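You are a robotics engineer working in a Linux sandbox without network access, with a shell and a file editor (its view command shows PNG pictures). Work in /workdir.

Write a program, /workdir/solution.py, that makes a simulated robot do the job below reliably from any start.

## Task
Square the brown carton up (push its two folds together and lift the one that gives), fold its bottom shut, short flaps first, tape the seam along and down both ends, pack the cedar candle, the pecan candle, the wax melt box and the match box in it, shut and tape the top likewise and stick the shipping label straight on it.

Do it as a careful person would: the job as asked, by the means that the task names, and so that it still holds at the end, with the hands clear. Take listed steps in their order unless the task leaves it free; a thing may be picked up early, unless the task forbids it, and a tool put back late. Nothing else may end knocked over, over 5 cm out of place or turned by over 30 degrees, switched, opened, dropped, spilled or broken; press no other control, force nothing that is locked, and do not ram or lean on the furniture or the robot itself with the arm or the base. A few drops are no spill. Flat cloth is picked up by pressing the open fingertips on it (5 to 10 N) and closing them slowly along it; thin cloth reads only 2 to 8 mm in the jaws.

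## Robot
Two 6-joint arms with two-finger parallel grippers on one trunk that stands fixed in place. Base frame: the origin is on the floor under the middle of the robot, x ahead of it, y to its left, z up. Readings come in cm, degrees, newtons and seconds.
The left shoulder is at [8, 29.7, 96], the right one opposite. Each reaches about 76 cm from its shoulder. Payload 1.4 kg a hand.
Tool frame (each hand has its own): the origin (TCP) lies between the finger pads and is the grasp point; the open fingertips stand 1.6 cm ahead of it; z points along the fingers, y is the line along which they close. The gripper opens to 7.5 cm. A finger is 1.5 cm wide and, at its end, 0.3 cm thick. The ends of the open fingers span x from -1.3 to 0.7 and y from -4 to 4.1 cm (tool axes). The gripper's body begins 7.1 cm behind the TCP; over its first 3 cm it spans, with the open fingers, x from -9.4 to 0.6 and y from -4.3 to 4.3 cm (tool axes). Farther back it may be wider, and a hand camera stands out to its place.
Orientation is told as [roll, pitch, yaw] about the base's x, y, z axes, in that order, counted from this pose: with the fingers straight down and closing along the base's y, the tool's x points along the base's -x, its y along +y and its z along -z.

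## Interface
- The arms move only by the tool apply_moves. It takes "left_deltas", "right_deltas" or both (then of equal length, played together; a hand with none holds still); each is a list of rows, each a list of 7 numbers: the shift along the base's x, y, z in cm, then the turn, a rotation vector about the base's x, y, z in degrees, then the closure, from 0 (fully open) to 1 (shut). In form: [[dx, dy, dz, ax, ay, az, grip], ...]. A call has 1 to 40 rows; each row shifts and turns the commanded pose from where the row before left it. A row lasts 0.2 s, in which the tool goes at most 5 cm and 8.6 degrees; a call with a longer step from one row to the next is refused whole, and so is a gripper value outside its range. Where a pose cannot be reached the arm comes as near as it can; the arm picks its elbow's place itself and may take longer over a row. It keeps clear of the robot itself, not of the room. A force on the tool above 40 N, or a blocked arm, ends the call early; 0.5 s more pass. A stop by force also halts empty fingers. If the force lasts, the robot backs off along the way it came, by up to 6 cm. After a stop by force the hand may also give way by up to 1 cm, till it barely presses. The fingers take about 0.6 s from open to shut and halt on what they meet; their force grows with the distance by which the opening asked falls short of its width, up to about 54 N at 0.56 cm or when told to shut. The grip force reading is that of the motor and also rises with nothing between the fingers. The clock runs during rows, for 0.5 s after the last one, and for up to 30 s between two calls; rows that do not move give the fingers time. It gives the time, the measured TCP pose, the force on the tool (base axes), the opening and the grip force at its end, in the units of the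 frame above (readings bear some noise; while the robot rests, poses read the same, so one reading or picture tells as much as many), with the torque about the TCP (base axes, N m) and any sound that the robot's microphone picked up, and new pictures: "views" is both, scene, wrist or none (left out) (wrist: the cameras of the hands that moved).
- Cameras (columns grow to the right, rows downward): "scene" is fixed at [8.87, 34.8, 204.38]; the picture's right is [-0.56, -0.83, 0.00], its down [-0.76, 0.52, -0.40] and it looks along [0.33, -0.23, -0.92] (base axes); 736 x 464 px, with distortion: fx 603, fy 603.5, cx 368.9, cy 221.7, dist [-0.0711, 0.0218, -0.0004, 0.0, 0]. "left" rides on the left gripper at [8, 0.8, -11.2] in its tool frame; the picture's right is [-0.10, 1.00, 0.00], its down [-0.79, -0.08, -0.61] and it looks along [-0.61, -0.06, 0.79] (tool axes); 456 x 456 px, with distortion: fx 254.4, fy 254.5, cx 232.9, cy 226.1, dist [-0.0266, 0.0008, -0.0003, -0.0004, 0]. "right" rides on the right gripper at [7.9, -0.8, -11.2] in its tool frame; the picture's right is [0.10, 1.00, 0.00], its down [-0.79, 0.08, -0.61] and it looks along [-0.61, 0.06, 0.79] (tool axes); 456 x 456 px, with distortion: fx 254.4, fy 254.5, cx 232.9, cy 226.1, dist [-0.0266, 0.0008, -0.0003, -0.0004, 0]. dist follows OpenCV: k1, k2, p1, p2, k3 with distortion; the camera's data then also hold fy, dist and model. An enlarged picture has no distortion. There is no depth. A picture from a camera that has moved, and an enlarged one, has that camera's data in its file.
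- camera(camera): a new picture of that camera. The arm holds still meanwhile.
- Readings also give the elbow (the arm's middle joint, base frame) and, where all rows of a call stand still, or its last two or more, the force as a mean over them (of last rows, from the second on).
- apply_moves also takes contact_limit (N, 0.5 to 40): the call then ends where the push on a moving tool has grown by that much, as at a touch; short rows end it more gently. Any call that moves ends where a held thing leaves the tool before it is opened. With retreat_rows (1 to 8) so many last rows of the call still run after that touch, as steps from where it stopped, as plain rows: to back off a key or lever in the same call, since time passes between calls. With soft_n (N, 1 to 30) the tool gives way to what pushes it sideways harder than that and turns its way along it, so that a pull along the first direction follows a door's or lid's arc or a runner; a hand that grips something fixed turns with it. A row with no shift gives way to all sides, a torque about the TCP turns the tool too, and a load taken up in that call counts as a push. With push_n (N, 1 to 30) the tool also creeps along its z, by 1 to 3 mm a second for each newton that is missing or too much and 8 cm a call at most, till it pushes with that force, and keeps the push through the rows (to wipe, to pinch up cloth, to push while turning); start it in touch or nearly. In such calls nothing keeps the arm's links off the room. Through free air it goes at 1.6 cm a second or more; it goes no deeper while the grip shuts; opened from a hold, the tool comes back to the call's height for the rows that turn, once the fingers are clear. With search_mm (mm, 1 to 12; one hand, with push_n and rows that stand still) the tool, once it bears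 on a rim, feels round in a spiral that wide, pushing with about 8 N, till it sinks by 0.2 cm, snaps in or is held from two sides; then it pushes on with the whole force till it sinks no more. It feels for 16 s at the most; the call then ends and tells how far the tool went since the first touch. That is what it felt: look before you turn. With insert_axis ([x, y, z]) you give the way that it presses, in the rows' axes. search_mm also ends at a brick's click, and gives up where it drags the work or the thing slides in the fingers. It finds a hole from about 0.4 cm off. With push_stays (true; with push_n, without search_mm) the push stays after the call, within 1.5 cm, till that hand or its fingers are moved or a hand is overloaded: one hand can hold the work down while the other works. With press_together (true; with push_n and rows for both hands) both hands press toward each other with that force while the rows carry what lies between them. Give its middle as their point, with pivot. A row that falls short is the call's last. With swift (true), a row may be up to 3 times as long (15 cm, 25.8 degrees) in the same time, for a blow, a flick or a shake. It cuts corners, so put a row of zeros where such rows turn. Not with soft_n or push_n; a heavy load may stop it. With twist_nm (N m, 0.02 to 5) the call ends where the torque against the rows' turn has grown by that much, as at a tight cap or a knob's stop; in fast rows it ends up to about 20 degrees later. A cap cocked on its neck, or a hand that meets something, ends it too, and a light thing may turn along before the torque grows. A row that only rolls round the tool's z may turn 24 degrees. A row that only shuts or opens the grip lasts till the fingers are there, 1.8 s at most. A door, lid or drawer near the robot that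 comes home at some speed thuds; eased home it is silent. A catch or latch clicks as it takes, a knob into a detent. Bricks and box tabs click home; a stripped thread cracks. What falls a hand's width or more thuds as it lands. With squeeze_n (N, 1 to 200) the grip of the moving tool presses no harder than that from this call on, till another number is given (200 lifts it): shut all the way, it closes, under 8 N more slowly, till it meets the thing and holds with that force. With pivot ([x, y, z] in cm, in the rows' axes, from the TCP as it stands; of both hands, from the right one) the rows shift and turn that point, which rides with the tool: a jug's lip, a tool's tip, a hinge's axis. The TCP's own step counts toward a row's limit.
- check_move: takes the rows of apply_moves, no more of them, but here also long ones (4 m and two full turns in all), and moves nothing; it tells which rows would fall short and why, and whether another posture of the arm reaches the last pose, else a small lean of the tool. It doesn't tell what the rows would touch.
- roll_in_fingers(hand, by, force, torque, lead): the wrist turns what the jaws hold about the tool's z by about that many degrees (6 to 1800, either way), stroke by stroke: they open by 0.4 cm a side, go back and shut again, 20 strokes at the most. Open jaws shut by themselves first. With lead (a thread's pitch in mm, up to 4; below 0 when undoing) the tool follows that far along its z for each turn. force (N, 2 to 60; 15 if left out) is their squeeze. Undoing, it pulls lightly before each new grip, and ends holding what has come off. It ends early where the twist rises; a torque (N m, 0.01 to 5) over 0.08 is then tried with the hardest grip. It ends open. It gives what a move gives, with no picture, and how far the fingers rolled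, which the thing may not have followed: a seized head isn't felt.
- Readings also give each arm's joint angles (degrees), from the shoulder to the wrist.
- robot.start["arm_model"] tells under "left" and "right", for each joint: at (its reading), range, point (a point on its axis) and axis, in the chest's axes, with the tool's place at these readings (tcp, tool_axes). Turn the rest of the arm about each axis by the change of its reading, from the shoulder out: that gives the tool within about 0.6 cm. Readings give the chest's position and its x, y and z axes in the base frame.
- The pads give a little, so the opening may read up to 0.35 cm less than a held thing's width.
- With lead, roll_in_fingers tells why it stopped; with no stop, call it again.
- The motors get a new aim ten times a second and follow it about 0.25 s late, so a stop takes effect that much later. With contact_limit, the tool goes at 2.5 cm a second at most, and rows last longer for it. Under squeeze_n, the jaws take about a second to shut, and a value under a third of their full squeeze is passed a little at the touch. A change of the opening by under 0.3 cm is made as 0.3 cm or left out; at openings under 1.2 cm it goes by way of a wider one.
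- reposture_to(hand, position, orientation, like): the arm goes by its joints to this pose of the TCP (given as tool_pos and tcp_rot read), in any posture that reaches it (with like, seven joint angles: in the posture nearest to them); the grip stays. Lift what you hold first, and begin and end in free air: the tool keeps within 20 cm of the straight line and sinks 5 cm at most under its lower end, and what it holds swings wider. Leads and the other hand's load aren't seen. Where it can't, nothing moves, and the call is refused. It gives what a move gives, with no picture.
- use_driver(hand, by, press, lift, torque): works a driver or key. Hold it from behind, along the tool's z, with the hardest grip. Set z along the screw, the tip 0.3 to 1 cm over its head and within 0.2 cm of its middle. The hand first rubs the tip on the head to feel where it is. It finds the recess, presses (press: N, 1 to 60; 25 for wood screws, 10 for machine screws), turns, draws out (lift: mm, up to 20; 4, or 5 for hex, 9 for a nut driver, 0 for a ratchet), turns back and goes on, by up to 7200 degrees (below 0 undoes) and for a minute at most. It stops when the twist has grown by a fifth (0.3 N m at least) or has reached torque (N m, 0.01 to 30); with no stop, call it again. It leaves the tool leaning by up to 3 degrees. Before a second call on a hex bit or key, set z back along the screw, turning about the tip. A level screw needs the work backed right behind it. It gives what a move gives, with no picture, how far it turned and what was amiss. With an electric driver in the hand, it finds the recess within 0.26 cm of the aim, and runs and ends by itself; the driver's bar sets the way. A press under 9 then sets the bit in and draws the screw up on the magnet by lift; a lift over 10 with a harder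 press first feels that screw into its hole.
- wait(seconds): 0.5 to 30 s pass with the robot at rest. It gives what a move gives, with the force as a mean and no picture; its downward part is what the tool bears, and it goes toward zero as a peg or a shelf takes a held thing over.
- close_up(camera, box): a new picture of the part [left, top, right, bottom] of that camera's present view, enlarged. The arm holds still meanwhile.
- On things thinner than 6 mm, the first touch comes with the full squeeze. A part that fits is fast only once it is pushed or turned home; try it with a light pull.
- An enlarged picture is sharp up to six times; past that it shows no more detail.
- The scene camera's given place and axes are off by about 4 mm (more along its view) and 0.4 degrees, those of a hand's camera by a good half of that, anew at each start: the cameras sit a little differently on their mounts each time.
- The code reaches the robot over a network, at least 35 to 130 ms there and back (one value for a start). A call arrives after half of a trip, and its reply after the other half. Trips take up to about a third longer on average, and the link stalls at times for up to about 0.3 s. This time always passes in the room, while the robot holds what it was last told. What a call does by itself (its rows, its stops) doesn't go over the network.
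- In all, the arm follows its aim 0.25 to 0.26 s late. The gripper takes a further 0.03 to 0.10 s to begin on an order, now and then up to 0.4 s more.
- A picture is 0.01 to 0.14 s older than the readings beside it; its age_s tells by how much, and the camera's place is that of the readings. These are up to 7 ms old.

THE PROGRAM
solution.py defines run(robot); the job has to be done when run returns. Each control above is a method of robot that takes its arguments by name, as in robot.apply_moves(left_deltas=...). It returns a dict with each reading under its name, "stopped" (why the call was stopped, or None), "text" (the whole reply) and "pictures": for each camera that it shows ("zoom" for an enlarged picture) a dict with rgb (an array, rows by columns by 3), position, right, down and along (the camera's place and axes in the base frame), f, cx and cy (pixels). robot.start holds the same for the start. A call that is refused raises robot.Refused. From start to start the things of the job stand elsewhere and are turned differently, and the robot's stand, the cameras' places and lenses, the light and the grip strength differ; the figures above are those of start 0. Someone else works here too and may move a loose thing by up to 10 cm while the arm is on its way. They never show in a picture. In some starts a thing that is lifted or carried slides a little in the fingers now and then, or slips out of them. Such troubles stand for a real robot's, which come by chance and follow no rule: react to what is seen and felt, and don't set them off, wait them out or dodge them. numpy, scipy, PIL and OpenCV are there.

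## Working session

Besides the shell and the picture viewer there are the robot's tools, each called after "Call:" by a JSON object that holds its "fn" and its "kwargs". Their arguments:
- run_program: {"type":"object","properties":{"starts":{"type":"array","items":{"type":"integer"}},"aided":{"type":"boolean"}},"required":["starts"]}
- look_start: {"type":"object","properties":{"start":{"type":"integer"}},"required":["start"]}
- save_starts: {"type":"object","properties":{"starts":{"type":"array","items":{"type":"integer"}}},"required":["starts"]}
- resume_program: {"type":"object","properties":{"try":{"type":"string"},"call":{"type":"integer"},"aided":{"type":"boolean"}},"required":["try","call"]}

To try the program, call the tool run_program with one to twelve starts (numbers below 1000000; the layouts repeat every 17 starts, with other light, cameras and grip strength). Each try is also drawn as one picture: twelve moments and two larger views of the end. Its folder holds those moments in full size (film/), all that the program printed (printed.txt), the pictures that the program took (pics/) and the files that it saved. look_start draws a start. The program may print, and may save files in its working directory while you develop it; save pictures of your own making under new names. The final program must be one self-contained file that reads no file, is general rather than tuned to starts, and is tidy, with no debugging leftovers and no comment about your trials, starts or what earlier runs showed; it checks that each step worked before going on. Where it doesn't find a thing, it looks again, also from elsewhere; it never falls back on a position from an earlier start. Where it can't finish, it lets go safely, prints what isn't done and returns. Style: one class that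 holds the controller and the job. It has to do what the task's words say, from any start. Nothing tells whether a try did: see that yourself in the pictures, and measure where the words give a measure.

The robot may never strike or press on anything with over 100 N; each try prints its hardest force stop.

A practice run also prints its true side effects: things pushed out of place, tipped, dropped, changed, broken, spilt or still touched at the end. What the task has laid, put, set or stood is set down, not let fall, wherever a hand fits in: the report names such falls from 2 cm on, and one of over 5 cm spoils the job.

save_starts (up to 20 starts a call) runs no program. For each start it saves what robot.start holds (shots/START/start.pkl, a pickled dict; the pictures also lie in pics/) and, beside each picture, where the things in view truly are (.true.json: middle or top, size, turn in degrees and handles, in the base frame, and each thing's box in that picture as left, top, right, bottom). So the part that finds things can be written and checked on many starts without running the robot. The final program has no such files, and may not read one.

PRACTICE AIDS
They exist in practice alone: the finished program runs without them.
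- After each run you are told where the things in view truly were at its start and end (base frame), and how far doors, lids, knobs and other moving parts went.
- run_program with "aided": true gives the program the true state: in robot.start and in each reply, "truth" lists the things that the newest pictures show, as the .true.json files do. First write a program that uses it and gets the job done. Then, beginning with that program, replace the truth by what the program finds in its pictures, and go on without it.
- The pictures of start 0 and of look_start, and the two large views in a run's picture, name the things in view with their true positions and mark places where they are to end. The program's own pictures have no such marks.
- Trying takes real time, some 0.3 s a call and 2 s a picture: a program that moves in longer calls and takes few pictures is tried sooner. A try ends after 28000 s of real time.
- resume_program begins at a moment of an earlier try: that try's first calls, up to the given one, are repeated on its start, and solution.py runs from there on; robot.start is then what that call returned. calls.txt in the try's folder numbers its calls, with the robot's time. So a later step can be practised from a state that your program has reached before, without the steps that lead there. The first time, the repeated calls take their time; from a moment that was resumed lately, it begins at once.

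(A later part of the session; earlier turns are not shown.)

View /workdir/runs/115_start261/film.png

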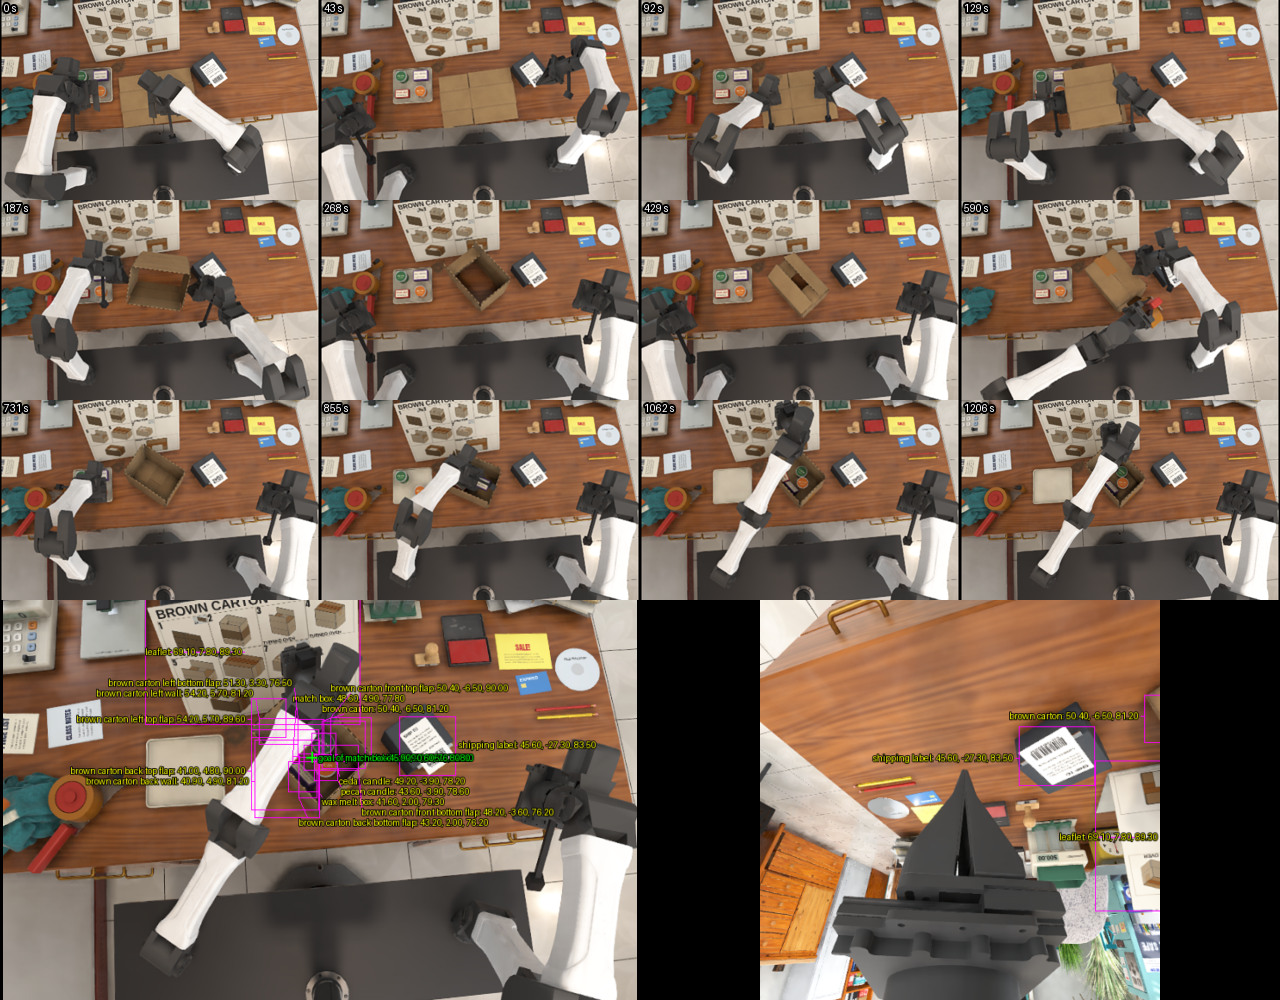

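```bash
cd /workdir && cat src/dev.py; cat dev/b.sh; cat dev/full.py; cat src/p8_job.py
```

```text
# ================= development only =================
import pickle,time
np.set_printoptions(precision=2, suppress=True, linewidth=200)
KPTS={'brown carton':('centre',(0,-7.42,0)),'brown carton back wall':('centre',(0,7.42,0)),'brown carton left wall':('centre',(10.68,0,0)),'brown carton right wall':('centre',(-10.68,0,0))}
for _e,_s in (('top',1),('bottom',-1)):
    for _n,_p in (('front',(0,-7.42,5.1)),('back',(0,7.42,5.1)),('left',(10.68,0,4.7)),('right',(-10.68,0,4.7))): KPTS[f'brown carton {_n} {_e} flap']=('pivot',(_p[0],_p[1],_s*_p[2]))
OFF={0:(0,0),1:(-10,-5),2:(5,-5),3:(5,5),4:(0,5),5:(5,-5),6:(-5,0),7:(-5,0),8:(-10,-5),9:(-10,0),10:(0,-5),11:(-5,-5),12:(-5,5),13:(-5,5),14:(-10,-5),15:(0,-5),16:(0,10)}
def rpy(r,p,y): return Rotation.from_euler('xyz',[r,p,y],degrees=True).as_matrix()@DOWN
def fm(v,n=1): return '['+' '.join(f'{round(float(x),n)+0.:.{n}f}' if n else str(int(round(x))) for x in np.ravel(v))+']'
def blank(p): return {**p,'rgb':np.zeros_like(p['rgb'])}
class Dev(Packer):
    pics=False; verbose=True
    def __init__(s,robot):
        s.T={}; s.now={}; s.n=0; s.dry=type(robot).__name__=='Dry'; s.log=[]; s.marks={}; s.robot=robot
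        if 'STATE' in globals():
            import base64,zlib; s.__dict__.update(pickle.loads(zlib.decompress(base64.b85decode(STATE))))
        else: s.note(robot.start); super().__init__(robot)
        if s.dry: robot.ctl=s
        s.__dict__.setdefault('upto',0); s.__dict__.setdefault('card',CARD_TINT); s.setbacks=0; s.__dict__.setdefault('label_hold',None); s.__dict__.setdefault('unsure',set()); s.brief=[]; s.t0=time.time(); s.stop=99; s.troubles=0
    def skip_(s,k): return k<s.upto or k>=s.stop
    def done_(s,k):
        s.upto=k+1; s.mark(f's{k+1}'); s.brief.append(f"s{k+1}={s.n}/{s.reply['t']:.0f}")
        if k==1 and s.T and not s.dry: s.report_survey()
        s.dump()
    def trouble_(s,e):
        import traceback; s.troubles+=1; s.brief.append(f'[#{s.n} {type(e).__name__[:3]} {e}]')
        print(); print(''.join(traceback.format_tb(e.__traceback__)[-5:]) if type(e) is not RuntimeError else '>'.join(f.name for f in traceback.extract_tb(e.__traceback__)))
        s.mark(f'e{s.troubles}')
        if s.troubles>=s.patience: raise KeyboardInterrupt
    patience=4
    def dump(s):
        if not s.dry: pickle.dump(s.log,open('replies.pkl','wb')); pickle.dump(s.marks,open('marks.pkl','wb'))
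    def mark(s,name):
        st={k:v for k,v in s.__dict__.items() if k not in('robot','log','marks','dry','overviews','pics','verbose','patience','note_')}
        st['reply']={k:v for k,v in s.reply.items() if k not in('pictures','text')}
        st['scene']=blank(s.scene); st['lenses']={h:blank(p) for h,p in s.lenses.items()}
        s.marks[name]=pickle.dumps(st); print(f'\n@{name}={s.n} t{s.reply["t"]:.0f}',end=' ')
    def note(s,r):
        if r.get('truth'): s.now={t['name']:t for t in r['truth']}; s.T.update(s.now)
    def call(s,name,**a):
        try: r=super().call(name,**a)
        except s.robot.Refused as e: print('REFUSED',name,e); s.n+=1; raise
        s.n+=1; s.note(r); s.log.append({'n':s.n,'call':name,**{k:v for k,v in r.items() if k not in('pictures','text')}})
        short=[(k[:5],r[k]) for k in r if 'out of reach' in k]
        if r.get('stopped') or short: print(f'  #{s.n} STOP',(r.get('stopped') or '')[8:85],short or '')
        for k in r:
            if k=='heard' or 'leant' in k: print(f'  #{s.n} NOTE',k,str(r[k])[:60]); s.brief+=[f"#{s.n}:{k[:16] if k!='heard' else str(r[k])[:12]}"]*(not any(w in str(r[k]) for w in('rip','snap')))
        if r.get('stopped') or short: s.brief.append(f"#{s.n}:"+str(r.get('stopped') or short[0][1]).split(': ')[1][4:34])
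        return r
    def placed(s,camera,picture):
        p=super().placed(camera,picture)
        if s.log and not s.dry and picture['rgb'].any() and picture is not s.scene and picture['rgb'] is not s.lenses.get(camera,s.scene)['rgb']:
            s.log[-1]['pic']={**p,'rgb':cv2.imencode('.jpg',p['rgb'],[1,96,cv2.IMWRITE_JPEG_SAMPLING_FACTOR,cv2.IMWRITE_JPEG_SAMPLING_FACTOR_444])[1]}
            s.log[-1]['st']=dict(cam=camera,K=s.carton,folds=dict(s.folds),angle=s.angle,M={h:s.measured(h) for h in SIDE},grip=getattr(s,'grip',None))
        return p
    def ang(s,n): return s.now.get('brown carton '+n,{}).get('now')
    def lw(s): return s.ang('left wall') or s.ang('right wall') or (180-s.ang('back wall') if s.ang('back wall') else 90)
    def K(s):
        th=s.lw(); a=[];b=[]
        for t in s.now.values():
            if t['name'] in KPTS: k,p=KPTS[t['name']]; a.append((p[0]-p[1]*cos(th),p[1]*sin(th),p[2])); b.append(t[k])
        a=np.array(a,float);b=np.array(b,float)
        if len(a)<3 or np.linalg.svd(a-a.mean(0))[1][1]<3: return None
        R=Rotation.align_vectors(b-b.mean(0),a-a.mean(0))[0].as_matrix()
        return pose(b.mean(0)-R@a.mean(0),R)
    def state(s):
        o=sorted(''.join(w[0] for w in n.split()[2:4])+f"{t['now']:.0f}" for n,t in s.now.items() if 'flap' in n and abs(t['now'])>2.5)
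        K=s.K()
        if K is not None: o.append(f"w{s.lw():.0f} K{fm(K[:3,3])} x{heading(K[:3,0]):.0f}"+(f" tilt{fm(K[2,:3],2)}" if np.abs(K[2,:3]).max()<.9995 else ''))
        return ' '.join(o)
    def seen_(s,q,n):
        K=s.K(); e=''
        if K is not None: e=f'err{fm(s.carton[:3,3]-K[:3,3])}{wrap(heading(s.carton[:,0])-heading(K[:,0])):.0f},{s.angle-s.lw():.0f}'
        if s.verbose: print(f'#{s.n} saw q{q:.2f}/{n}',' '.join(f'{w[0]}{"tb"[e_<0]}{a:.0f}' for (w,e_),a in s.folds.items() if 3<a and a not in(90,92)),e,'|',s.changed())
    def say(s,tag,hs=tuple(SIDE),extra=''):
        o=f'#{s.n} {tag}'
        for h in hs: o+=f" |{h[0]} {fm(s.tip(h))} F{fm(s.force(h),0)}"+(f' g{s.gap(h):.1f}' if s.gap(h)>.05 else '')
        print(o,extra)
    def snap(s,tag,p=None,half=20,hs=tuple(SIDE)):
        p=s.carton[:3,3] if p is None else p
        pic=s.picture('scene',box_corners(pose(p),vec(half,half,half/2))*1.); s.say(tag,hs,s.changed()); return pic
    def note_(s,tag,*extra,hs=tuple(SIDE),p=None,half=15):
        if s.pics and not s.dry: s.snap(f'{tag}'+''.join(' '+fm(e) for e in extra),p,half,hs)
    def log_(s,what,o,room):
        o=np.array(o,float)
        if s.verbose: print(f'<{what}:',(fm(o[:3,3])+f'{heading(o[:,0]):.0f}') if o.shape==(4,4) else fm(o,0),fm(room)[1:-1]+'>',end=' ')
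    tight=[]
    def tight_(s,r,st): s.tight=s.tight[-40:]+[(r,st)]
    def changed(s):
        now=s.state(); was=getattr(s,'was',''); s.was=now
        import re; sp=lambda t: re.findall(r'[^ \[]+(?:\[[^\]]*\])?',t)
        return ' '.join(w for w in sp(now) if w not in sp(was))
    def tapes(s): return ' '.join(str({k:v for k,v in t.items() if k not in('box',)}) for n,t in s.now.items() if 'tape' in n and 'gun' not in n)
    def rep(s,tag,S):
        if s.dry or not s.pics: return
        s.picture('scene',box_corners(pose(S[:3,3]),vec(20,20,8))); L=inverse(S)@s.measured('left')@inverse(s.grip)
        K=s.K(); o=''
        if K is not None:
            e=np.sign(K[2,2]); d=s.shift if hasattr(s,'shift') else vec(.6,.55,0)
            H=gun_true(s,shifted(s.measured('left')@inverse(s.grip),-d)); T=inverse(seam_frame(K,e))@H
            o=f"true{fm(apply(T,ROLLER))} l{np.degrees(np.arctan2(T[0,0],-T[2,0])):.0f} s{np.degrees(np.arcsin(T[2,2])):.0f} y{np.degrees(np.arcsin(T[0,2])):.0f}"
        print(f'#{s.n}',tag,fm(apply(L,ROLLER)),o,'F',fm(S[:3,:3].T@s.force('left'),0),s.changed())
    def irep(s,name,grip,M=None):
        if s.dry or not s.pics: return
        s.picture('left'); t=s.now.get(name); me=s.measured('left')@inverse(grip)
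        print(f'#{s.n}',name[:3],'at',fm(apply(inverse(s.carton),me[:3,3])),'err',t and fm(me[:3,3]-t['centre']),t and t.get('tilt'),'lag',fm(s.lag('left')),'F',fm(s.force('left'),0),f"g{s.gap('left')}",s.changed())
    def inside(s,seen=()):
        K=s.K(); tr=lambda n: f"={fm(apply(inverse(K),s.now[n]['centre']))}t{s.now[n].get('tilt',0):.0f}" if K is not None and n in s.now else ''
        print(f'#{s.n}',*[f"{n[:3]}{'?'*(n not in seen)}{fm(M[:2,3])}{heading(M[:,0]):.0f}"+tr(n) for n,M in s.packed.items()])
    def gunH(s):
        g=s.T['red tape gun']; R=rot(Z,g['yaw']); return pose(vec(*g['centre'])+R@vec(-2.4,-1.7,0),R)
    def report_survey(s):
        T=s.T; o=[f"edge {s.edge} board {fm(s.world['board'][0][:2,3]-(9.2,0))} {s.world['board'][1][1]:.0f} bench {fm(s.bench[:2],0)}"]
        if 'red tape gun' in T: H=s.gunH(); o.append(f"gun{fm(s.gun[:2,3]-H[:2,3])}{heading(s.gun[:,0])-heading(H[:,0]):.0f}")
        for n,M in [*s.items.items(),('shipping label',s.label)]:
            if n in T: o.append(n[:3]+fm(M[:2,3]-T[n]['centre'][:2])+('' if 'candle' in n else f"{wrap(heading(M[:,0])-T[n]['yaw'],90):.0f}"))
        print(*o,'cloth' in s.world and fm(s.world['cloth'][0][:2,3]-s.world['cloth'][1][:2],0))
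def gun_true(c,H0):
    g=c.now.get('red tape gun')
    if c.dry or not g: return H0
    def H(p): return pose(H0[:3,3]+p[:3],Rotation.from_rotvec(p[3:],degrees=True).as_matrix()@H0[:3,:3])
    def res(p):
        M=H(p)
        return np.r_[(apply(M,(2.4,1.7,0))-g['centre'])/.04,(apply(M,(-6.95,0,0))-g['handles'][0])/.04,wrap(heading(M[:,0])-g['yaw'])*np.hypot(*M[:2,0])/.3,(np.degrees(np.arccos(M[2,2]))-g['tilt'])/.3,p[3:]/15]
    return H(least_squares(res,np.zeros(6)).x)
def run(robot):
    import contextlib
    c=(DryDev if type(robot).__name__=='Dry' else Dev)(robot)
    try:
        with (contextlib.redirect_stdout(open('log.txt','w',buffering=1)) if globals().get('QUIET') and not c.dry else contextlib.nullcontext()): experiment(c)
    except KeyboardInterrupt: pass
    finally:
        c.dump(); print(*c.brief,f'real {time.time()-c.t0:.0f}')
class DryDev(Dev):
    def look_at_carton(s,*a,**k): return .8
    def see_items(s,p,names=tuple(ITEMS),r=0): return list(names)
    def get_bearings(s): pass
    def see_label_held(s): return label_grip(*s.label_hold)
    def see_gun(s,p): return True
    def see_packed(s,n):
        s.packed[n]=pose((BERTHS[n][0],BERTHS[n][1]+BERTHS[n][2]*s.__dict__.setdefault('sh',[]).count(n),FLOOR+ITEMS[n][2][2]/2)); s.sh.append(n); return True
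    def see_grip(s): pass
    def tape_lies(s,*a): super().tape_lies(*a); return True
    def gripped(s,*a): return True
    def holds(s,*a): return True
    def crease(s,f): super().crease(f); s.place_carton(s.carton,{f:92})
    def bend_over(s,f): super().bend_over(f); s.place_carton(shifted(turned(s.carton,s.carton[:3,3],Z,6),(1.6,-4.5,0)),angle=90)
    def see_label(s,p): return True
    def see_lying(s): pass
    def survey(s):
        i=s.robot.layout; ox,oy=OFF[i]; T=pickle.load(open(f'/workdir/dev/T{i}.pkl','rb')); s.T.update(T)
        s.world['table']=(pose((80+ox,0,56)),vec(50,120,20)); s.edge=30+ox
        s.world['board']=(pose((64.5+ox+9.2,7+oy,89.1),rot(Y,35)),vec(.3,22,16))
        l=T['shipping label']; s.label=pose(l['centre'],rot(Z,l['yaw']+90)); s.world['feeder'], s.world['feeder label'] = (s.label @ pose((2.55, 0, -3.8)), vec(5.75, 5.8, 3.7)), (s.label, LABEL_HALF)
        for n in ITEMS: s.place_item(n,pose(T[n]['centre'],rot(Z,T[n]['yaw'])))
        s.world['tray']=(pose((*np.mean([M[:2,3] for M in s.items.values()],0),76.6),s.items['wax melt box'][:3,:3]),vec(9.5,8.5,.6))
        s.world['cloth']=(pose((45+ox,72+oy,79.5)),vec(9,13,3.5))
        s.place_gun(s.gunH() if 'red tape gun' in T else pose((46+ox,48.5+oy,78.9),rot(Z,-3)))
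        s.place_carton(lying(pickle.load(open('/workdir/dev/FL.pkl','rb'))[i],FLAT)); s.bench=vec(s.edge+17.3,s.carton[1,3],TABLE)
        for h in SIDE: s.park(h)
#!/bin/bash
# b.sh experiment.py [RUN:mark]
cd /workdir; cat src/p[0-8]*.py src/dev.py "$1" > solution.py
if [ -n "$2" ]; then python3 - "$2" >> solution.py <<'PY'
import sys,glob,pickle,zlib,base64
r,m=sys.argv[1].split(':'); d=sorted(glob.glob('/workdir/runs/*'))[-1] if r=='L' else sorted(glob.glob(f'/workdir/runs/{r.replace(".","_start")}*'))[0]
b=pickle.load(open(d+'/marks.pkl','rb'))[m]; print('STATE=',base64.b85encode(zlib.compress(b)))
print('resume',d.split('/')[-1],pickle.loads(b)['n'],file=sys.stderr)
PY
fi
python3 -c "import ast;ast.parse(open('solution.py').read())"
QUIET=True
def experiment(c):
    c.do_job()

    # ---- labelling

    def label_spot(self):
        """Where the label goes: lengthwise on the carton's top, a little beside the seam."""
        return seam_frame(self.carton, 1) @ pose((0, LABEL_ASIDE, .1))

    def take_label(self):
        """Pinches the end of the label that juts out of the feeder, and lifts it off. Style: the fingers' dip, roll and turn."""
        def pinch(style, along=0., up=0.):
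            return label_end(self.label @ pose((along, 0, up)), style[0]) @ label_grip(*style[1:])

        def room(style):
            taking = [pinch(style, -2, 3), pinch(style, -1.2), pinch(style), pinch(style, 3, 13)]
            laying = [label_end(self.label_spot(), LABEL_DIP, raised) @ label_grip(*style[1:]) for raised in (50, 5)]
            least = min(1.2, self.room('right', taking, 3.5, ('arm', 'feeder')), self.room('right', laying, 0, ('arm', 'carton')))
            return least - ((style[0] - 20) / 28) ** 3 - .05 * style[1] - .005 * abs(style[2])

        styles = list(itertools.product(range(25, 56, 5), (1, -1), (-50, -35, -20, 0, 20, 35, 50)))
        style, before = self.best(styles, room, 'take the label'), self.label
        self.travel('right', pinch(style, -2, 3), gap=3.5)
        if not self.see_label(self.picture('scene', box_corners(before, (18, 18, 1)))):
            self.seek('right', self.see_label, [before[:3, 3]] * 2, 'label', 36)
            self.travel('right', pinch(style, -2, 3), gap=3.5)
        if steps_between(before, self.label, 1.5, 8) > 1:
            raise RuntimeError('the label has been moved')
        self.move('right', pinch(style, -1.2 - 1.5 * cos(2 * style[0]).clip(0), 2))
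        self.reach('right', pinch(style, -1.2 - 1.5 * cos(2 * style[0]).clip(0)))
        self.reach('right', pinch(style))
        self.note_('round', hs=['right'], p=self.label[:3, 3])
        for gap in (2, 0):
            self.move('right', shifted(self.aim['right'], (1 - cos(style[0])) * Z), gap=gap, step=.3, hold=3, squeeze_n=200)
            self.note_('shut', hs=['right'], p=self.label[:3, 3])
        self.move('right', pinch(style, 0, 3), pinch(style, 1.5, 7), pinch(style, 3, 13), step=.8)
        self.label_hold = style[1:]
        self.load['right'] = moved_balls(inverse(label_grip(*style[1:])), np.insert(hanging_label(LABEL_DROOP + 10), 3, 1, axis=1))

    def see_label_held(self):
        """Sees how the label hangs from the fingers. Gives the hand's pose in the frame of its pinched end."""
        M = self.measured('right')
        shape = lambda p: apply(M @ inverse(label_grip(*self.label_hold, p[:3])), hanging_label(LABEL_DROOP + p[3]))
        face = np.concatenate(np.linspace(*np.split(shape(np.zeros(4)), 2), 12)[1:-1])
        middle, normal = face.mean(0), np.linalg.svd(face - face.mean(0))[2][2]
        for camera in 'scene', 'left':
            if camera in SIDE:
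                self.look_over(camera, middle, 24)
            picture = self.picture(camera, None if camera in SIDE else box_corners(pose(self.tip('right')), (14, 14, 6)))
            edge_on = abs(unit(picture['position'] - middle) @ normal) < sin(20)
            if edge_on and camera == 'scene':
                continue
            fits = [fit_outline(picture, outline, shape, vec(.6, .6, 8, 8)) for outline in blobs(picture, 'white')]
            fits = [p[:3] for p, misfit in sorted(fits, key=lambda fit: fit[1]) if misfit < .2 and np.abs(p[:2]).max() < 3]
            white = seen_at(picture, colour_masks(picture, 'white')[0].astype(np.uint8), face).mean()
            self.log_('held', 100 * white, fits[0] if fits else [])
            if fits or white > .5:
                return label_grip(*self.label_hold, *fits[:1])
        self.label_hold, self.load['right'] = None, NO_LOAD
        raise RuntimeError('the label is not in the hand')

    def dabbing_pose(self, style, along, aside, height, push=0.):
        """The left hand's command for its shut fingertips over the label. Style: their roll, and their lean along and across it."""
        spot = self.label_spot()
        M = spot @ tip_pose(vec(along, aside, height), rot(Y, style[1]) @ rot(X, -style[2]) @ rot(Z, style[0]) @ DOWN)
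        return loaded('left', M, -push * Z) if push else M

    def dabbing_style(self, alongs, asides):
        places = list(itertools.product(alongs, asides, (0, 3)))
        room = lambda style: self.room('left', [self.dabbing_pose(style, *place) for place in places], 0, ['carton'])
        return self.best(list(itertools.product(range(0, 360, 45), (0, 15, 30), (0, 15, 30))),
                         lambda style: min(4, room(style)) - .02 * sum(style[1:]), 'press the label on')

    def lay_label(self):
        """Sets the label's far end on the carton, swings it down, and pins it while the right fingers slide out from under it."""
        if self.label_hold is None:
            self.stand_carton(self.work_place(1), 5)
            self.park('left', self.carton[:3, 3])
            self.take_label()
        for _ in self.till_still():
            self.travel('right', shifted(label_end(self.label_spot(), LABEL_DIP, 45), 4 * Z) @ label_grip(*self.label_hold))
        grip = self.see_label_held()
        laying = lambda raised, *step: label_end(self.label_spot() @ pose(step), LABEL_DIP, raised) @ grip
        for raised, up in (45, 2), (43, 0), (30, 0), (17, 0), (6, 0):
            self.reach('right', laying(raised, 0, 0, up), .5)
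        self.label_hold, self.load['right'] = None, NO_LOAD
        try:
            style = self.dabbing_style([3.5], [0])
            self.travel('left', self.dabbing_pose(style, 3.5, 0, 2.5), gap=0)
            self.move('left', self.dabbing_pose(style, 3.5, 0, 0), self.dabbing_pose(style, 3.5, 0, 0, DAB), step=.7)
        except RuntimeError as trouble:
            print(f'The label is let go unpinned: {trouble}.')
        self.note_('pinned')
        self.move('right', shifted(self.aim['right'], .4 * Z), gap=1.5, hold=3)
        self.move('right', laying(6, -4, 0, .5), step=.4)
        self.note_('out')
        self.move('left', self.measured('left'), shifted(self.measured('left'), 3 * Z), step=1)

    def press_label(self):
        """Dabs the label down all over, and sees that it lies flat and straight."""
        self.park('right', self.carton[:3, 3])
        style = self.dabbing_style((-5, 5), (-2.4, 2.4))
        for lane, aside in enumerate((0, 2.4, -2.4)):
            alongs = np.linspace(4.8, -4.8, 7) * (-1) ** lane
            for _ in self.till_still():
                self.travel('left', self.dabbing_pose(style, alongs[0], aside, 3), gap=0)
            dabs = [self.dabbing_pose(style, along, aside, *stage) for along in alongs
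                    for stage in ((2, 0), (2, 0), (0, 0), (0, DAB), (0, DAB), (0, 0), (2, 0))]
            self.move('left', *(shifted(M, self.lag('left') * (.5, .5, 0)) for M in dabs), step=1.2)
        self.park('left', self.carton[:3, 3])
        self.carton_moved()
        spot = self.label_spot()
        M = self.spot_label(self.picture('scene', box_corners(spot, (14, 12, 1))), spot, 4)
        self.log_('label lies', [] if M is None else inverse(spot) @ M, 0)
        if (M is None or abs(wrap(heading(M[:, 0]) - heading(spot[:, 0]), 180)) > 6) and not self.dry:
            raise RuntimeError('the label does not lie straight on the carton')

    # ---- the job

    def clear_hands(self):
        for hand in sorted(SIDE, key=lambda hand: -self.tip(hand)[2]):
            self.park(hand, None if self.carton is None else self.carton[:3, 3])

    def recover(self):
        """Stops pressing, puts down what the left hand holds, takes the hands away and looks at the carton."""
        self.aim = {hand: self.measured(hand) for hand in SIDE}
        self.follow({hand: [self.aim[hand]] for hand in SIDE}, step=1)
        if self.held:
            self.park('right', self.carton[:3, 3])
        if self.held in ITEMS:
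            self.put_aside(self.held, self.items[self.held])
        elif self.held:
            self.lay_gun(self.gun if self.gun_room(self.gun, self.grip) > 0 else self.gun_rest(self.grip, CARRY_GRIP))
        self.clear_hands()
        if self.carton is not None:
            self.see_tumbled(self.carton)

    def attempt(self, what, step, *arguments):
        """Whether the step went through."""
        try:
            step(*arguments)
        except Exception as trouble:
            self.trouble_(trouble)
            print(f'Could not {what}: {trouble}.')
            return False
        return True

    def do_job(self):
        steps = [('find the carton', self.get_bearings), ('find the other things', self.survey),
                 ('square the carton up', self.square_up),
                 ('fold the bottom shut', self.fold_shut, -1), ('tape the bottom', self.tape_shut, -1),
                 *((f'pack the {name}', self.pack, name) for name in ITEMS),
                 ('fold the top shut', self.fold_shut, 1), ('tape the top', self.tape_shut, 1),
                 ('put the tape gun back', self.put_gun_back),
                 ('lay the label on', self.lay_label), ('press the label on', self.press_label)]
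        for done, step in enumerate(steps):
            if self.skip_(done): continue
            for self.setbacks in np.arange(ATTEMPTS).clip(max=3):
                if self.attempt(*step):
                    break
                self.attempt('clear the hands', self.recover)
            else:
                self.attempt('put the tape gun back', self.put_gun_back)
                print('Not done:', ', '.join(what for what, *_ in steps[done:]))
                return
            self.done_(done)
        print('The carton is packed, taped and labelled.')
```

```bash
cd /workdir && cat src/p0_geom.py
```

```text
"""Makes up a flat carton, packs it, tapes it and labels it with a two-armed robot.

Lengths are in cm, angles in degrees, forces in N. Poses are 4 x 4 matrices in the base frame.
"""
import contextlib
import itertools
import re

import cv2
import numpy as np
from scipy.optimize import least_squares
from scipy.sparse.csgraph import dijkstra
from scipy.spatial.transform import Rotation

X, Y, Z = np.eye(3)
DOWN = np.diag([-1., 1., -1.])
SIDE = {'left': 1, 'right': -1}
OTHER = {'left': 'right', 'right': 'left'}
TABLE, TRAY = 76., 76.4
FREE_AIR, ENOUGH_ROOM, ATTEMPTS = 3., .3, 6
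NO_LOAD, NO_WEIGHT = np.zeros((0, 4)), (0., np.zeros(3))

# The arms. Joints: swing, shoulder, elbow, wrist pitch, wrist yaw, roll.
SHOULDER_OUT, UPPER_ARM, FOREARM, WRIST_LINK = 2., 26.4, 25.22, 7.4
WRIST = np.array([-4.4, 0, -16.63])
FINGERTIP = np.array([0, 0, 1.6])
TIP_BALLS = 16
PALM = np.array([.65, 0, -2.2])
JOINT_LOW = np.array([-140, -88, 3, -74.2, -88, -118])
JOINT_HIGH = np.array([140, 118, 161.2, 101.8, 88, 118])
LINK_GUARD = np.array([.6, .3, 1.1, 2.9, 1, 0, 0, 0, 0, 1.5, 1])
JOINT_STIFFNESS = np.array([80., 80, 80, 10, 10, 10])
# How large the errors usually are. An arm's: six joint offsets, its camera's shift and turn, its base's shift and tilt.
ARM_ERRORS = np.array([1, 1, 1, 2.5, 2, 2, .2, .2, .25, .25, .25, .25, .8, .8, .5, .6, .6])
SCENE_ERRORS = np.array([.4, .4, .5, .35, .35, .35])
JOINT_PLAY = .2
GOOD_FIT, POOR_FIT = .58, .42
CAMERA, SIGHT = np.array([8, 0, -11.2]), np.array([-.22, 0, .975])

# The carton. Its frame has x toward the left wall, y toward the back wall and z toward the top.
LENGTH, WIDTH, CARD, FLAP = 21., 14.5, .35, 7.35
LONG_HINGE, SHORT_HINGE = 5.1, 4.7
LONG_WALLS = ('front', 'back')
WALLS = {'front': LENGTH, 'back': LENGTH, 'left': WIDTH, 'right': WIDTH}
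HINGE = {wall: LONG_HINGE if wall in LONG_WALLS else SHORT_HINGE for wall in WALLS}
REACH, FLOOR = LONG_HINGE + FLAP, CARD / 2 - SHORT_HINGE
FLAT, OVERBEND = 2., 135.
ENTRY_GAP, FOLD_LEANS = .7, {'left': (-27, -22), 'right': (10, 4, -4)}
PINCH, PINCH_ROLL, PINCH_SKEW, SQUEEZE = 6.5, 15., 1.2, 14.
# The way of the fingers astride a wall: how far below its hinge, and how far inside of it.
ASTRIDE = (-8, .8), (-5.5, .8), (-3, 1.2), (-1, 1.6), (.4, 1.6), (1.8, 1.6), (3, 1.6), (3, .4)

# The tape gun. Its frame has its origin at the head end of the handle, x toward the head and z along the roll's axis.
GUN_HEIGHT, GUN_WEIGHT, HANDLE_WIDTH = 2.9, 5., 2.2
HUB, HUB_RADIUS, HANDLE = np.array([5.9, 2.8, 2.5]), 3.67, np.array([-6.5, 0, 0])
GUN_CENTRE, ROLLER = np.array([4., 1, 0]), np.array([16.55, -3.3, 0])
GUN_BALLS = np.array([(x, 0, 0, 1.7) for x in (-11.5, -9, -6.5, -4, -1.5)]
                     + [(6.15 + 2.7 * np.cos(a), 2.7 + 2.7 * np.sin(a), 0, 3.1) for a in np.arange(8) * np.pi / 4]
                     + [(x, y, z, 1.3) for x, y in ((1, -1.3), (8, -2), (13, -2), (16.5, -3.3)) for z in (-1.7, 1.7)])

# The roller's way round the seam: along it, above it, the gun's lean, and the push along the seam and down.
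ONTO_THE_TOP = [(3, 5, -40, 0, 0), (3, 3, -40, 0, 0), (3, 1.2, -40, 0, 0), (3, 1.2, -40, 0, 8)]
UP_THE_WALL = [(-15, -4.8, 0, 0, 0), (-13.5, -4.8, 3, 0, 0), (-12.05, -4.8, 6, 0, 0), (-12.05, -4.8, 6, 6, 0),
               (-12.05, -3, 6, 6, 0), (-12.05, -1, 6, 4, 0), (-12.05, .4, 6, 1.8, 0), (-10, 1.3, 4, 0, 0),
               (-8.5, 1.2, -1, 0, 8), (-6.8, 1.2, -9, 0, 10), (-5, 1.2, -17, 0, 10), (-1, 1.2, -31, 0, 10), (3, 1.2, -40, 0, 9)]
DOWN_THE_WALL = [(6, 1.2, -45, 0, 8), (9.5, 1.2, -50, 0, 6.5), (11.5, 1, -52, 0, 3), (12.05, -.5, -52, -1.5, 0),
                 (12.05, -2, -52, -5, 0), (12.05, -5.5, -52, -6, 0)]
CUT = [(12.05, -5.2, -42, -6, 0), (12.2, -5, -31, -7, 0), (12.6, -5, -19, -7, 0), (16, -5, -15, 0, 0), (18, -1, -10, 0, 0)]

# The label lies on its feeder. Its frame has x toward its far end.
LABEL_LENGTH, LABEL_WIDTH, LABEL_HEIGHT, LABEL_BITE = 11.4, 7.6, 83.5, 1.3
LABEL_HALF = np.array([LABEL_LENGTH / 2, LABEL_WIDTH / 2, .01])
LABEL_DROOP, LABEL_DIP, LABEL_ASIDE, DAB = 16., 30., 2.6, 7.

# Colours as the direction and its spread in the plane of log(red / green) and log(blue / green).
HUES = {'green': (-138, 25), 'orange': (-54, 14), 'red': (-10, 17), 'purple': (55, 35), 'teal': (178, 20)}
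CARD_TINT = np.array([.21, -.33, 4.8])


def vec(*values):
    return np.array(values, float)


def unit(v):
    return v / np.linalg.norm(v, axis=-1, keepdims=True)


def sin(degrees):
    return np.sin(np.radians(degrees))


def cos(degrees):
    return np.cos(np.radians(degrees))


def heading(v):
    return np.degrees(np.arctan2(v[1], v[0]))


def wrap(degrees, period=360):
    return (degrees + period / 2) % period - period / 2


def rot(axis, degrees):
    return Rotation.from_rotvec(unit(np.asarray(axis, float)) * degrees, degrees=True).as_matrix()


def rotvec(R):
    return Rotation.from_matrix(R).as_rotvec(degrees=True)


def axes(z, x):
    """The rotation whose z is the given one and whose x is as near to the given one as can be."""
    z = unit(np.asarray(z, float))
    x = unit(x - z * np.dot(x, z))
    return np.column_stack([x, np.cross(z, x), z])


def pose(position=(0, 0, 0), R=np.eye(3)):
    M = np.eye(4)
    M[:3, :3], M[:3, 3] = R, position
    return M


def tip_pose(point, R, aside=0.):
    """The tool pose that has the end of the fingers, or a place so far aside of it along y, at this point."""
    return pose(point - R @ (FINGERTIP + aside * Y), R)


def leaning(yaw=0., outward=0., leftward=0.):
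    """The tool's axes with the fingers swung from straight down, all then turned by the yaw."""
    return rot(Z, yaw) @ rot(X, leftward) @ rot(Y, -outward) @ DOWN


def nudge(p, point):
    """A shift by the first three values and a turn about the point by the last three."""
    return pose(point + p[:3], Rotation.from_rotvec(p[3:], degrees=True).as_matrix()) @ pose(-point)


def apply(M, points):
    return np.asarray(points, float) @ M[:3, :3].T + M[:3, 3]


def inverse(M):
    return np.linalg.inv(M)


def shifted(M, step):
    return pose(step) @ M


def backed(M, distance):
    return M @ pose((0, 0, -distance))


def turned(M, point, axis, degrees):
    R = rot(axis, degrees)
    return pose(point - R @ point, R) @ M


def blend(A, B, s):
    turn = Rotation.from_rotvec(s * rotvec(B[:3, :3] @ A[:3, :3].T), degrees=True).as_matrix()
    return pose(A[:3, 3] + s * (B[:3, 3] - A[:3, 3]), turn @ A[:3, :3])


def steps_between(A, B, step, turn):
    far = max(np.linalg.norm(B[:3, 3] - A[:3, 3]) / step, np.linalg.norm(rotvec(B[:3, :3] @ A[:3, :3].T)) / turn)
    return max(1, int(np.ceil(far - 1e-6)))


def densified(poses, step=3., turn=10.):
    out = [poses[0]]
    for A, B in zip(poses, poses[1:]):
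        n = steps_between(A, B, step, turn)
        out += [blend(A, B, k / n) for k in range(1, n + 1)]
    return np.array(out)


def in_step(paths, step, turn):
    """Cuts the hands' paths into equally many short steps, so that they reach their waypoints together."""
    rows = {hand: [path[0]] for hand, path in paths.items()}
    for i in range(max(map(len, paths.values())) - 1):
        legs = {hand: (path[min(i, len(path) - 1)], path[min(i + 1, len(path) - 1)]) for hand, path in paths.items()}
        n = max(steps_between(A, B, step, turn) for A, B in legs.values())
        for hand, (A, B) in legs.items():
            rows[hand] += [blend(A, B, k / n) for k in range(1, n + 1)]
    return rows


def arm_base(hand):
    return vec(6, 30 * SIDE[hand], 96)


def solve_joints(hand, M, offsets=0., give=0.):
    """The joint angles for tool poses, and how far inside their limits they are (below 0: out of reach).

    Give: the degrees that the wrist's joints have to keep in hand in order to press.
    """
    R = M[..., :3, :3]
    wrist = M[..., :3, 3] + R @ WRIST - arm_base(hand)
    swing = np.arctan2(wrist[..., 1], wrist[..., 0])
    out = np.stack([np.cos(swing), np.sin(swing), 0 * swing], -1)
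    z = R[..., 2]
    pitch = np.arctan2((z * out).sum(-1), -z[..., 2])
    r = (wrist * out).sum(-1) - SHOULDER_OUT - WRIST_LINK * np.sin(pitch)
    up = wrist[..., 2] + WRIST_LINK * np.cos(pitch)
    span = np.hypot(r, up)
    elbow = np.arccos(np.clip((span ** 2 - UPPER_ARM ** 2 - FOREARM ** 2) / (2 * UPPER_ARM * FOREARM), -1, 1))
    shoulder = np.arctan2(r, up) - np.arctan2(FOREARM * np.sin(elbow), UPPER_ARM + FOREARM * np.cos(elbow))
    k = out * np.cos(pitch)[..., None] + Z * np.sin(pitch)[..., None]
    yaw = np.arcsin(np.clip((z * np.cross(Z, out)).sum(-1), -1, 1))
    roll = np.arctan2((R[..., 1] * k).sum(-1), -(R[..., 0] * k).sum(-1))
    q = wrap(np.degrees(np.stack([swing, shoulder, elbow, np.pi - pitch - shoulder - elbow, yaw, roll], -1)))
    margin = (np.minimum(q - offsets - JOINT_LOW, JOINT_HIGH - q + offsets) - give * (np.arange(6) > 2)).min(-1)
    return q, np.minimum(margin, 15 * (UPPER_ARM + FOREARM - 0.5 - span))


def arm_frames(hand, q):
    """The tool poses for joint angles, with a point on each joint's axis and that axis."""
    swing, shoulder, elbow, bend, yaw, roll = np.radians(np.moveaxis(q, -1, 0))[..., None]
    out = X * np.cos(swing) + Y * np.sin(swing)
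    side = np.cross(Z, out)
    link = lambda a: out * np.sin(a) + Z * np.cos(a)
    total = shoulder + elbow + bend
    p0 = arm_base(hand) + 0 * out
    p1 = p0 + SHOULDER_OUT * out
    p2 = p1 + UPPER_ARM * link(shoulder)
    p3 = p2 + FOREARM * link(shoulder + elbow)
    p4 = p3 + WRIST_LINK * link(total)
    k = link(total - np.pi / 2)
    z = link(total) * np.cos(yaw) + side * np.sin(yaw)
    x = -k * np.cos(roll) - np.cross(z, k) * np.sin(roll)
    M = np.zeros(q.shape[:-1] + (4, 4))
    M[..., :3, :3] = np.stack([x, np.cross(z, x), z], -1)
    M[..., :3, 3] = p4 - M[..., :3, :3] @ WRIST
    M[..., 3, 3] = 1
    return M, np.stack([p0, p1, p2, p3, p4, p4], -2), np.stack([Z + 0 * z, side, side, side, k, z], -2)


def loaded(hand, M, force, point=None):
    """The command that leaves the soft arm at M while the tool exerts this force at the point."""
    q = solve_joints(hand, M)[0]
    _, points, joint_axes = arm_frames(hand, q)
    point = apply(M, FINGERTIP) if point is None else point
    torque = np.cross(joint_axes, point - points) @ force / 100
    return arm_frames(hand, np.clip(q + np.degrees(torque / JOINT_STIFFNESS), JOINT_LOW + 1, JOINT_HIGH - 1))[0]


def base_error(hand, errors):
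    return nudge(np.r_[errors[12:], 0], arm_base(hand))


def true_pose(hand, read, errors):
    """Where the tool truly is when the arm, which has these errors, reads that pose."""
    return base_error(hand, errors) @ arm_frames(hand, solve_joints(hand, read)[0] + errors[:6])[0]


def read_pose(hand, true, errors):
    return arm_frames(hand, solve_joints(hand, inverse(base_error(hand, errors)) @ true)[0] - errors[:6])[0]


def camera_error(hand, read, errors):
    """The motion that takes the hand's camera from where it is read to where it truly is."""
    return true_pose(hand, read, errors) @ nudge(errors[6:12], CAMERA) @ inverse(read)


def hand_balls(hand, gap):
    """Balls (x, y, z, radius in the tool frame) that cover the fingers, the gripper's body and its camera."""
    balls = []
    for z, out, radius, xs in ((1.35, .15, .25, (-.35, .35)), (0, .3, .35, (.25, -.6, -1.3)),
                               (-2, .55, .6, (0, -1.5, -3)), (-4.3, 1.1, 1, (-.4, -2.5, -4.5)),
                               (-5.8, 1.9, 1, (-.4, -3, -6, -8.5))):
        balls += [(x, s * (gap / 2 + out), z, radius) for s in (-1, 1) for x in xs]
    balls += [(x, y, -7.5, 1.3) for x in (-.6, -4.4, -8.2) for y in (-3.1, 0, 3.1)]
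    balls += [(-8.3, 0, -9.5, 1.5), (-4.4, 0, -10.5, 3), (-4.4, 0, -13.5, 3.1), (-4.4, 0, -16.6, 3.3)]
    balls += [(x, SIDE[hand] * .5, -11.5, .7) for x in (1, 2.5, 4, 5.5)] + [(8.7, SIDE[hand] * .8, -11.8, 1.8)]
    return np.array(balls)


def arm_balls(hand, q, tool_balls):
    """Balls in the base frame that cover the arm, after those that ride on its tool."""
    M, points, joint_axes = arm_frames(hand, q)
    shoulder, elbow, pitch, wrist = np.moveaxis(points[..., 1:5, :], -2, 0)
    k, along = joint_axes[..., 4, :], unit(pitch - elbow)
    knee = elbow + 5.8 * np.cross(along, joint_axes[..., 2, :]) + 1.4 * along
    links = [(wrist + 5.3 * k, 3.7), ((wrist + 4 * k + pitch) / 2, 3.7), (pitch, 4.4), (elbow, 5), (knee, 4.6)]
    links += [(knee + (pitch - knee) * t, 3.9) for t in (.2, .4, .6, .8)]
    links += [(elbow + (shoulder - elbow) * t, 3.9) for t in (.2, .4)]
    riding = np.einsum('...ij,kj->...ki', M[..., :3, :3], tool_balls[:, :3]) + M[..., None, :3, 3]
    centres = np.concatenate([riding, np.stack([p for p, _ in links], -2)], -2)
    radii = np.r_[tool_balls[:, 3], [r for _, r in links]]
    return np.concatenate([centres, np.broadcast_to(radii[:, None], centres.shape[:-1] + (1,))], -1)


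def box_gap(balls, box):
    """The least distance from the balls to a box given as (pose of its middle, half sizes). Two sizes make it a cylinder."""
    M, half = box
    d = np.abs((balls[..., :3] - M[:3, 3]) @ M[:3, :3])
    d = (d if len(half) == 3 else np.stack([np.hypot(d[..., 0], d[..., 1]), d[..., 2]], -1)) - half
    return (np.linalg.norm(np.maximum(d, 0), axis=-1) + np.minimum(d.max(-1), 0) - balls[..., 3]).min(-1)


def arm_gap(balls, others):
    """The least distance between two arms, less what the robot itself keeps free round their links."""
    r, s = (b[..., 3] + np.r_[np.zeros(b.shape[-2] - len(LINK_GUARD)), LINK_GUARD] for b in (balls, others))
    d = np.linalg.norm(balls[..., :, None, :3] - others[..., None, :, :3], axis=-1)
    return (d - r[..., :, None] - s[..., None, :]).min((-1, -2))


def box_corners(M, half):
    return apply(M, np.array(list(itertools.product((-1, 1), repeat=3))) * half)


def spun(degrees, axis=2):
    """A turn about the frame's x, y or z as a pose."""
    M, (i, j) = np.eye(4), ((1, 2), (2, 0), (0, 1))[axis]
    M[[i, i, j, j], [i, j, i, j]] = cos(degrees), -sin(degrees), sin(degrees), cos(degrees)
    return M


def wall_frame(wall, angle=90.):
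    """The pose of the middle of a wall's inner face in the carton's frame, y inward."""
    if wall in LONG_WALLS:
        side = 1 if wall == 'back' else -1
        return pose(side * WIDTH / 2 * vec(-cos(angle), sin(angle), 0)) @ spun(90 + 90 * side)
    return pose(SIDE[wall] * LENGTH / 2 * X) @ spun(90 + 90 * SIDE[wall] - angle)


def flap_frame(wall, end, fold=0., angle=90.):
    """A flap's pose at the middle of its hinge: x along it, y toward its inner side, z out to its edge."""
    return wall_frame(wall, angle) @ pose((0, -CARD / 2, end * HINGE[wall]), np.diag([end, 1., end])) @ spun(-fold, 0)


def carton_plates(K, folds=None, angle=90.):
    """The walls and flaps as boxes. Folds holds the flaps' angles by (wall, end); end is 1 on top, -1 below."""
    plates = {}
    for wall, width in WALLS.items():
        plates['carton ' + wall] = (K @ wall_frame(wall, angle) @ pose((0, -CARD / 2, 0)), vec(width / 2, CARD / 2, HINGE[wall]))
        for end in (1, -1):
            flap = flap_frame(wall, end, (folds or {}).get((wall, end), 0.), angle) @ pose((0, 0, FLAP / 2))
            plates[f'carton {wall} {end}'] = (K @ flap, vec(width / 2 - .3, CARD / 2, FLAP / 2))
    return plates


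def plate_corners(plates):
    return np.concatenate([box_corners(*plate) for plate in plates.values()])


def plate_points(plates):
    grid = np.array([(x, 0, z) for x in np.linspace(-1, 1, 7) for z in (-1, 0, 1)])
    return np.concatenate([apply(M, grid * half) for M, half in plates.values()])


def apart(K, other):
    """By how many cm two poses of the carton differ."""
    return np.linalg.norm(apply(K, np.diag((10, 7, 7))) - apply(other, np.diag((10, 7, 7))), axis=1).max()


def standing(K, folds=None, angle=90.):
    """The carton's pose raised or lowered so that it rests on the table."""
    return shifted(K, (TABLE - plate_corners(carton_plates(K, folds, angle))[:, 2].min()) * Z)


def lying(flat, angle):
    """The carton's pose while it lies on its front wall, whose frame has x toward the top flaps."""
    return flat @ pose((0, -WIDTH / 2 * cos(angle), CARD + WIDTH / 2 * sin(angle)), np.column_stack([Y, Z, X]))


def lying_frame(K, angle):
    """The frame of the front wall on which the carton lies."""
    return K @ inverse(lying(np.eye(4), angle))


def carry_path(start, end, corners, count=12):
    """Carton poses from start to end with its length level and, unless it stands and slides, its lowest corner off the table."""
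    path, yaw = [], wrap(heading(end[:, 0]) - heading(start[:, 0]))
    lift = 1.2 * (quarters(start) % 2 or quarters(end) % 2)
    for s in np.linspace(0, 1, count):
        K = blend(start, turned(end, end[:3, 3], Z, -yaw), s)
        K = turned(K, K[:3, 3], Z, s * yaw)
        path.append(shifted(K, (TABLE + lift * min(1, 6 * s, 6 - 6 * s) - apply(K, corners)[:, 2].min()) * Z))


def carton_holds(start, end):
    """Poses in the carton's frame on whose x axis two fingertips may hold it, the best one first.

    To turn it by its own weight: low down, on the side that is to rise. To shift it lying: above its middle. To slide it
    standing: by its short walls, or else by its long ones. The axis is a little askew, against the walls' urge to fold flat.
    """
    if quarters(start) != quarters(end):
        return [pose((0, 4, 3) * (end[2, :3] - low * start[2, :3])) @ spun(-PINCH_SKEW) for low in (.7, .4)]
    if quarters(start) % 2:
        return [pose(high * start[2, :3]) @ spun(-PINCH_SKEW) for high in (3, 5.5)]
    return [pose(2 * Z), pose(2 * Z) @ spun(90 * np.sign(start[1, 1]))]


def pinch_span(hold):
    return (LENGTH if hold[0, 0] > .5 else WIDTH) + 2 * CARD


def project(picture, points):
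    """The pixels at which a picture shows these points."""
    d = np.asarray(points, float) - picture['position']
    depth = np.maximum(d @ picture['along'], 1e-3)
    x, y = d @ picture['right'] / depth, d @ picture['down'] / depth
    if picture.get('dist') is not None:
        k1, k2, p1, p2, k3 = picture['dist']
        r = np.minimum(x * x + y * y, 2.5)
        g = 1 + r * (k1 + r * (k2 + r * k3))
        x, y = x * g + 2 * p1 * x * y + p2 * (r + 2 * x * x), y * g + p1 * (r + 2 * y * y) + 2 * p2 * x * y
    return np.stack([picture['f'] * x + picture['cx'], picture.get('fy', picture['f']) * y + picture['cy']], -1)


def in_view(picture, points, border=2):
    pixels = project(picture, points)
    return ((pixels > border).all(-1) & (pixels < np.array(picture['rgb'].shape[1::-1]) - 1 - border).all(-1)
            & (unit(points - picture['position']) @ picture['along'] > .55))


def moved_picture(picture, M):
    """The picture as if its camera stood moved by M."""
    turn = {name: M[:3, :3] @ picture[name] for name in ('right', 'down', 'along')}
    return {**picture, **turn, 'position': apply(M, picture['position'])}


def rays(picture, pixels):
    pixels = np.asarray(pixels, float)
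    K = np.array([[picture['f'], 0, picture['cx']], [0, picture.get('fy', picture['f']), picture['cy']], [0, 0, 1]])
    dist = None if picture.get('dist') is None else np.array(picture['dist'], float)
    n = cv2.undistortPoints(pixels.reshape(-1, 1, 2), K, dist).reshape(pixels.shape)
    return n[..., :1] * np.array(picture['right']) + n[..., 1:] * np.array(picture['down']) + picture['along']


def seen_at(picture, image, points):
    """The values of an image of the picture's size at a grid of points in space; zero outside of it."""
    pixels = project(picture, points).astype(np.float32)
    return cv2.remap(image, pixels[..., 0], pixels[..., 1], cv2.INTER_LINEAR)


def grid(frame, xs, ys, z=0.):
    return apply(frame, np.stack(np.broadcast_arrays(xs[:, None], ys[None, :], z), -1))


def tint(picture, blur=1.):
    """For each pixel: the logs of red and of blue over green, and the log of green."""
    logs = np.log(cv2.GaussianBlur(picture['rgb'].astype(np.float32), (0, 0), blur) + 6)
    return np.dstack([logs[..., 0] - logs[..., 1], logs[..., 2] - logs[..., 1], logs[..., 1]])


def card_colour(picture, points):
    """The tint that the picture shows at these points of the carton."""
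    samples = seen_at(picture, tint(picture), points[None])[0]
    samples = samples[(samples[:, 0] > .05) & (samples[:, 1] < -.15)]
    return np.median(samples[samples[:, 0] <= np.quantile(samples[:, 0], .7)], axis=0) if len(samples) else CARD_TINT


def card_likeness(picture, card):
    """From 1 where a pixel has the card's tint, to -1; 0 on the robot's black parts."""
    tints = tint(picture)
    apart = np.hypot((tints[..., 0] - card[0]) / .115, (tints[..., 1] - card[1]) / .22)
    black = (tints[..., 2] < card[2] - .45) & (np.hypot(tints[..., 0], tints[..., 1]) < .22)
    return np.where(black, 0, np.clip(2.5 * (1 - apart), -1, 1)).astype(np.float32)


def card_views(pictures, points):
    """The pictures, each with its pixels' likeness to what it shows at these points of the carton."""
    return [(picture, card_likeness(picture, card_colour(picture, points))) for picture in pictures]


def palm_pose(K, end, wall, style, angle):
    """The pose of a hand whose fingers lie with their flat side on a flap's edge.

    Style: the place along the flap, the fingers' heading off the inward one, their dip at first and at last, the roll.
    """
    along, across, first, last, roll = np.moveaxis(np.asarray(style, float), -1, 0)
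    dip = first + (last - first) * np.clip((angle - 40) / 45, 0, 1)
    R = Rotation.from_euler('ZXZ', np.stack([across, -90 - dip, 90 + roll], -1), degrees=True).as_matrix()
    edge = apply(flap_frame(wall, end, angle), np.stack(np.broadcast_arrays(along, -CARD / 2, FLAP), -1))
    M = np.zeros(R.shape[:-2] + (4, 4))
    M[..., :3, :3], M[..., :3, 3], M[..., 3, 3] = R, apply(inverse(flap_frame(wall, end)), edge) - R @ PALM, 1
    return K @ flap_frame(wall, end) @ M


def creasing_path(K, flap, style):
    """The poses of a hand that goes astride a wall. Style: its place, its lean along and at first across the wall, its roll."""
    along, lean, across, roll = style
    turn = lambda depth: spun(across * np.interp(depth, [-8, 3], [1, .15]), 0) @ spun(lean, 1) @ pose(R=DOWN) @ spun(roll)
    return K @ flap_frame(*flap) @ [tip_pose(vec(along, middle, -depth), turn(depth)[:3, :3]) for depth, middle in ASTRIDE]


def seam_frame(K, end):
    """The pose of the middle of the seam at this end: x along it, z out of the carton."""
    return K @ pose((0, 0, end * (LONG_HINGE + CARD / 2)), np.diag([1., end, end]))


def gun_grip(tilt, along, facing):
    """The tool's pose in the gun's frame: tilted toward the head, its camera on that side (facing 1) or behind (-1)."""
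    return pose((along, 0, 0), axes(vec(sin(tilt), 0, -cos(tilt)), facing * X))


def gun_on(seam, along, height, lean):
    """The gun's pose with its roller at this place over the seam, the handle leaning back by so many degrees."""
    R = np.column_stack([vec(sin(lean), 0, -cos(lean)), vec(-cos(lean), 0, -sin(lean)), Y])
    return seam @ pose(vec(along, 0, height) - R @ ROLLER, R)


def moved_balls(M, balls):
    return np.c_[apply(M, balls[:, :3]), balls[:, 3]]


def label_grip(roll, turn, slid=(0, 0, 0)):
    """The tool's pose in the frame of the label's pinched end. Slid: how far it has shifted along and across, and turned."""
    return pose((*slid[:2], 0)) @ spun(turn + slid[2]) @ tip_pose(np.zeros(3), axes(X, roll * Y))


def label_end(label, dip, raised=0.):
    """The frame of the pinched end of the label, which dips by so many degrees and is raised about the far end by so many."""
    chord = LABEL_LENGTH - LABEL_BITE - np.interp(raised, [20, 45], [0, .2])
    return label @ pose(LABEL_LENGTH / 2 * X + chord * vec(-cos(raised), 0, sin(raised))) @ spun(dip, 1)


def hanging_label(droop):
    """Points along the sides of the label in the frame of its pinched end, from which it bends down by so many degrees."""
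    slopes = droop * (1 - np.linspace(.95, .05, 10) ** 3)
    line = np.cumsum(np.c_[cos(slopes), 0 * slopes, -sin(slopes)], 0) * (LABEL_LENGTH - LABEL_BITE) / 10
    return np.concatenate([np.vstack([-LABEL_BITE * X, line]) + side * LABEL_WIDTH / 2 * Y for side in (-1, 1)])
```

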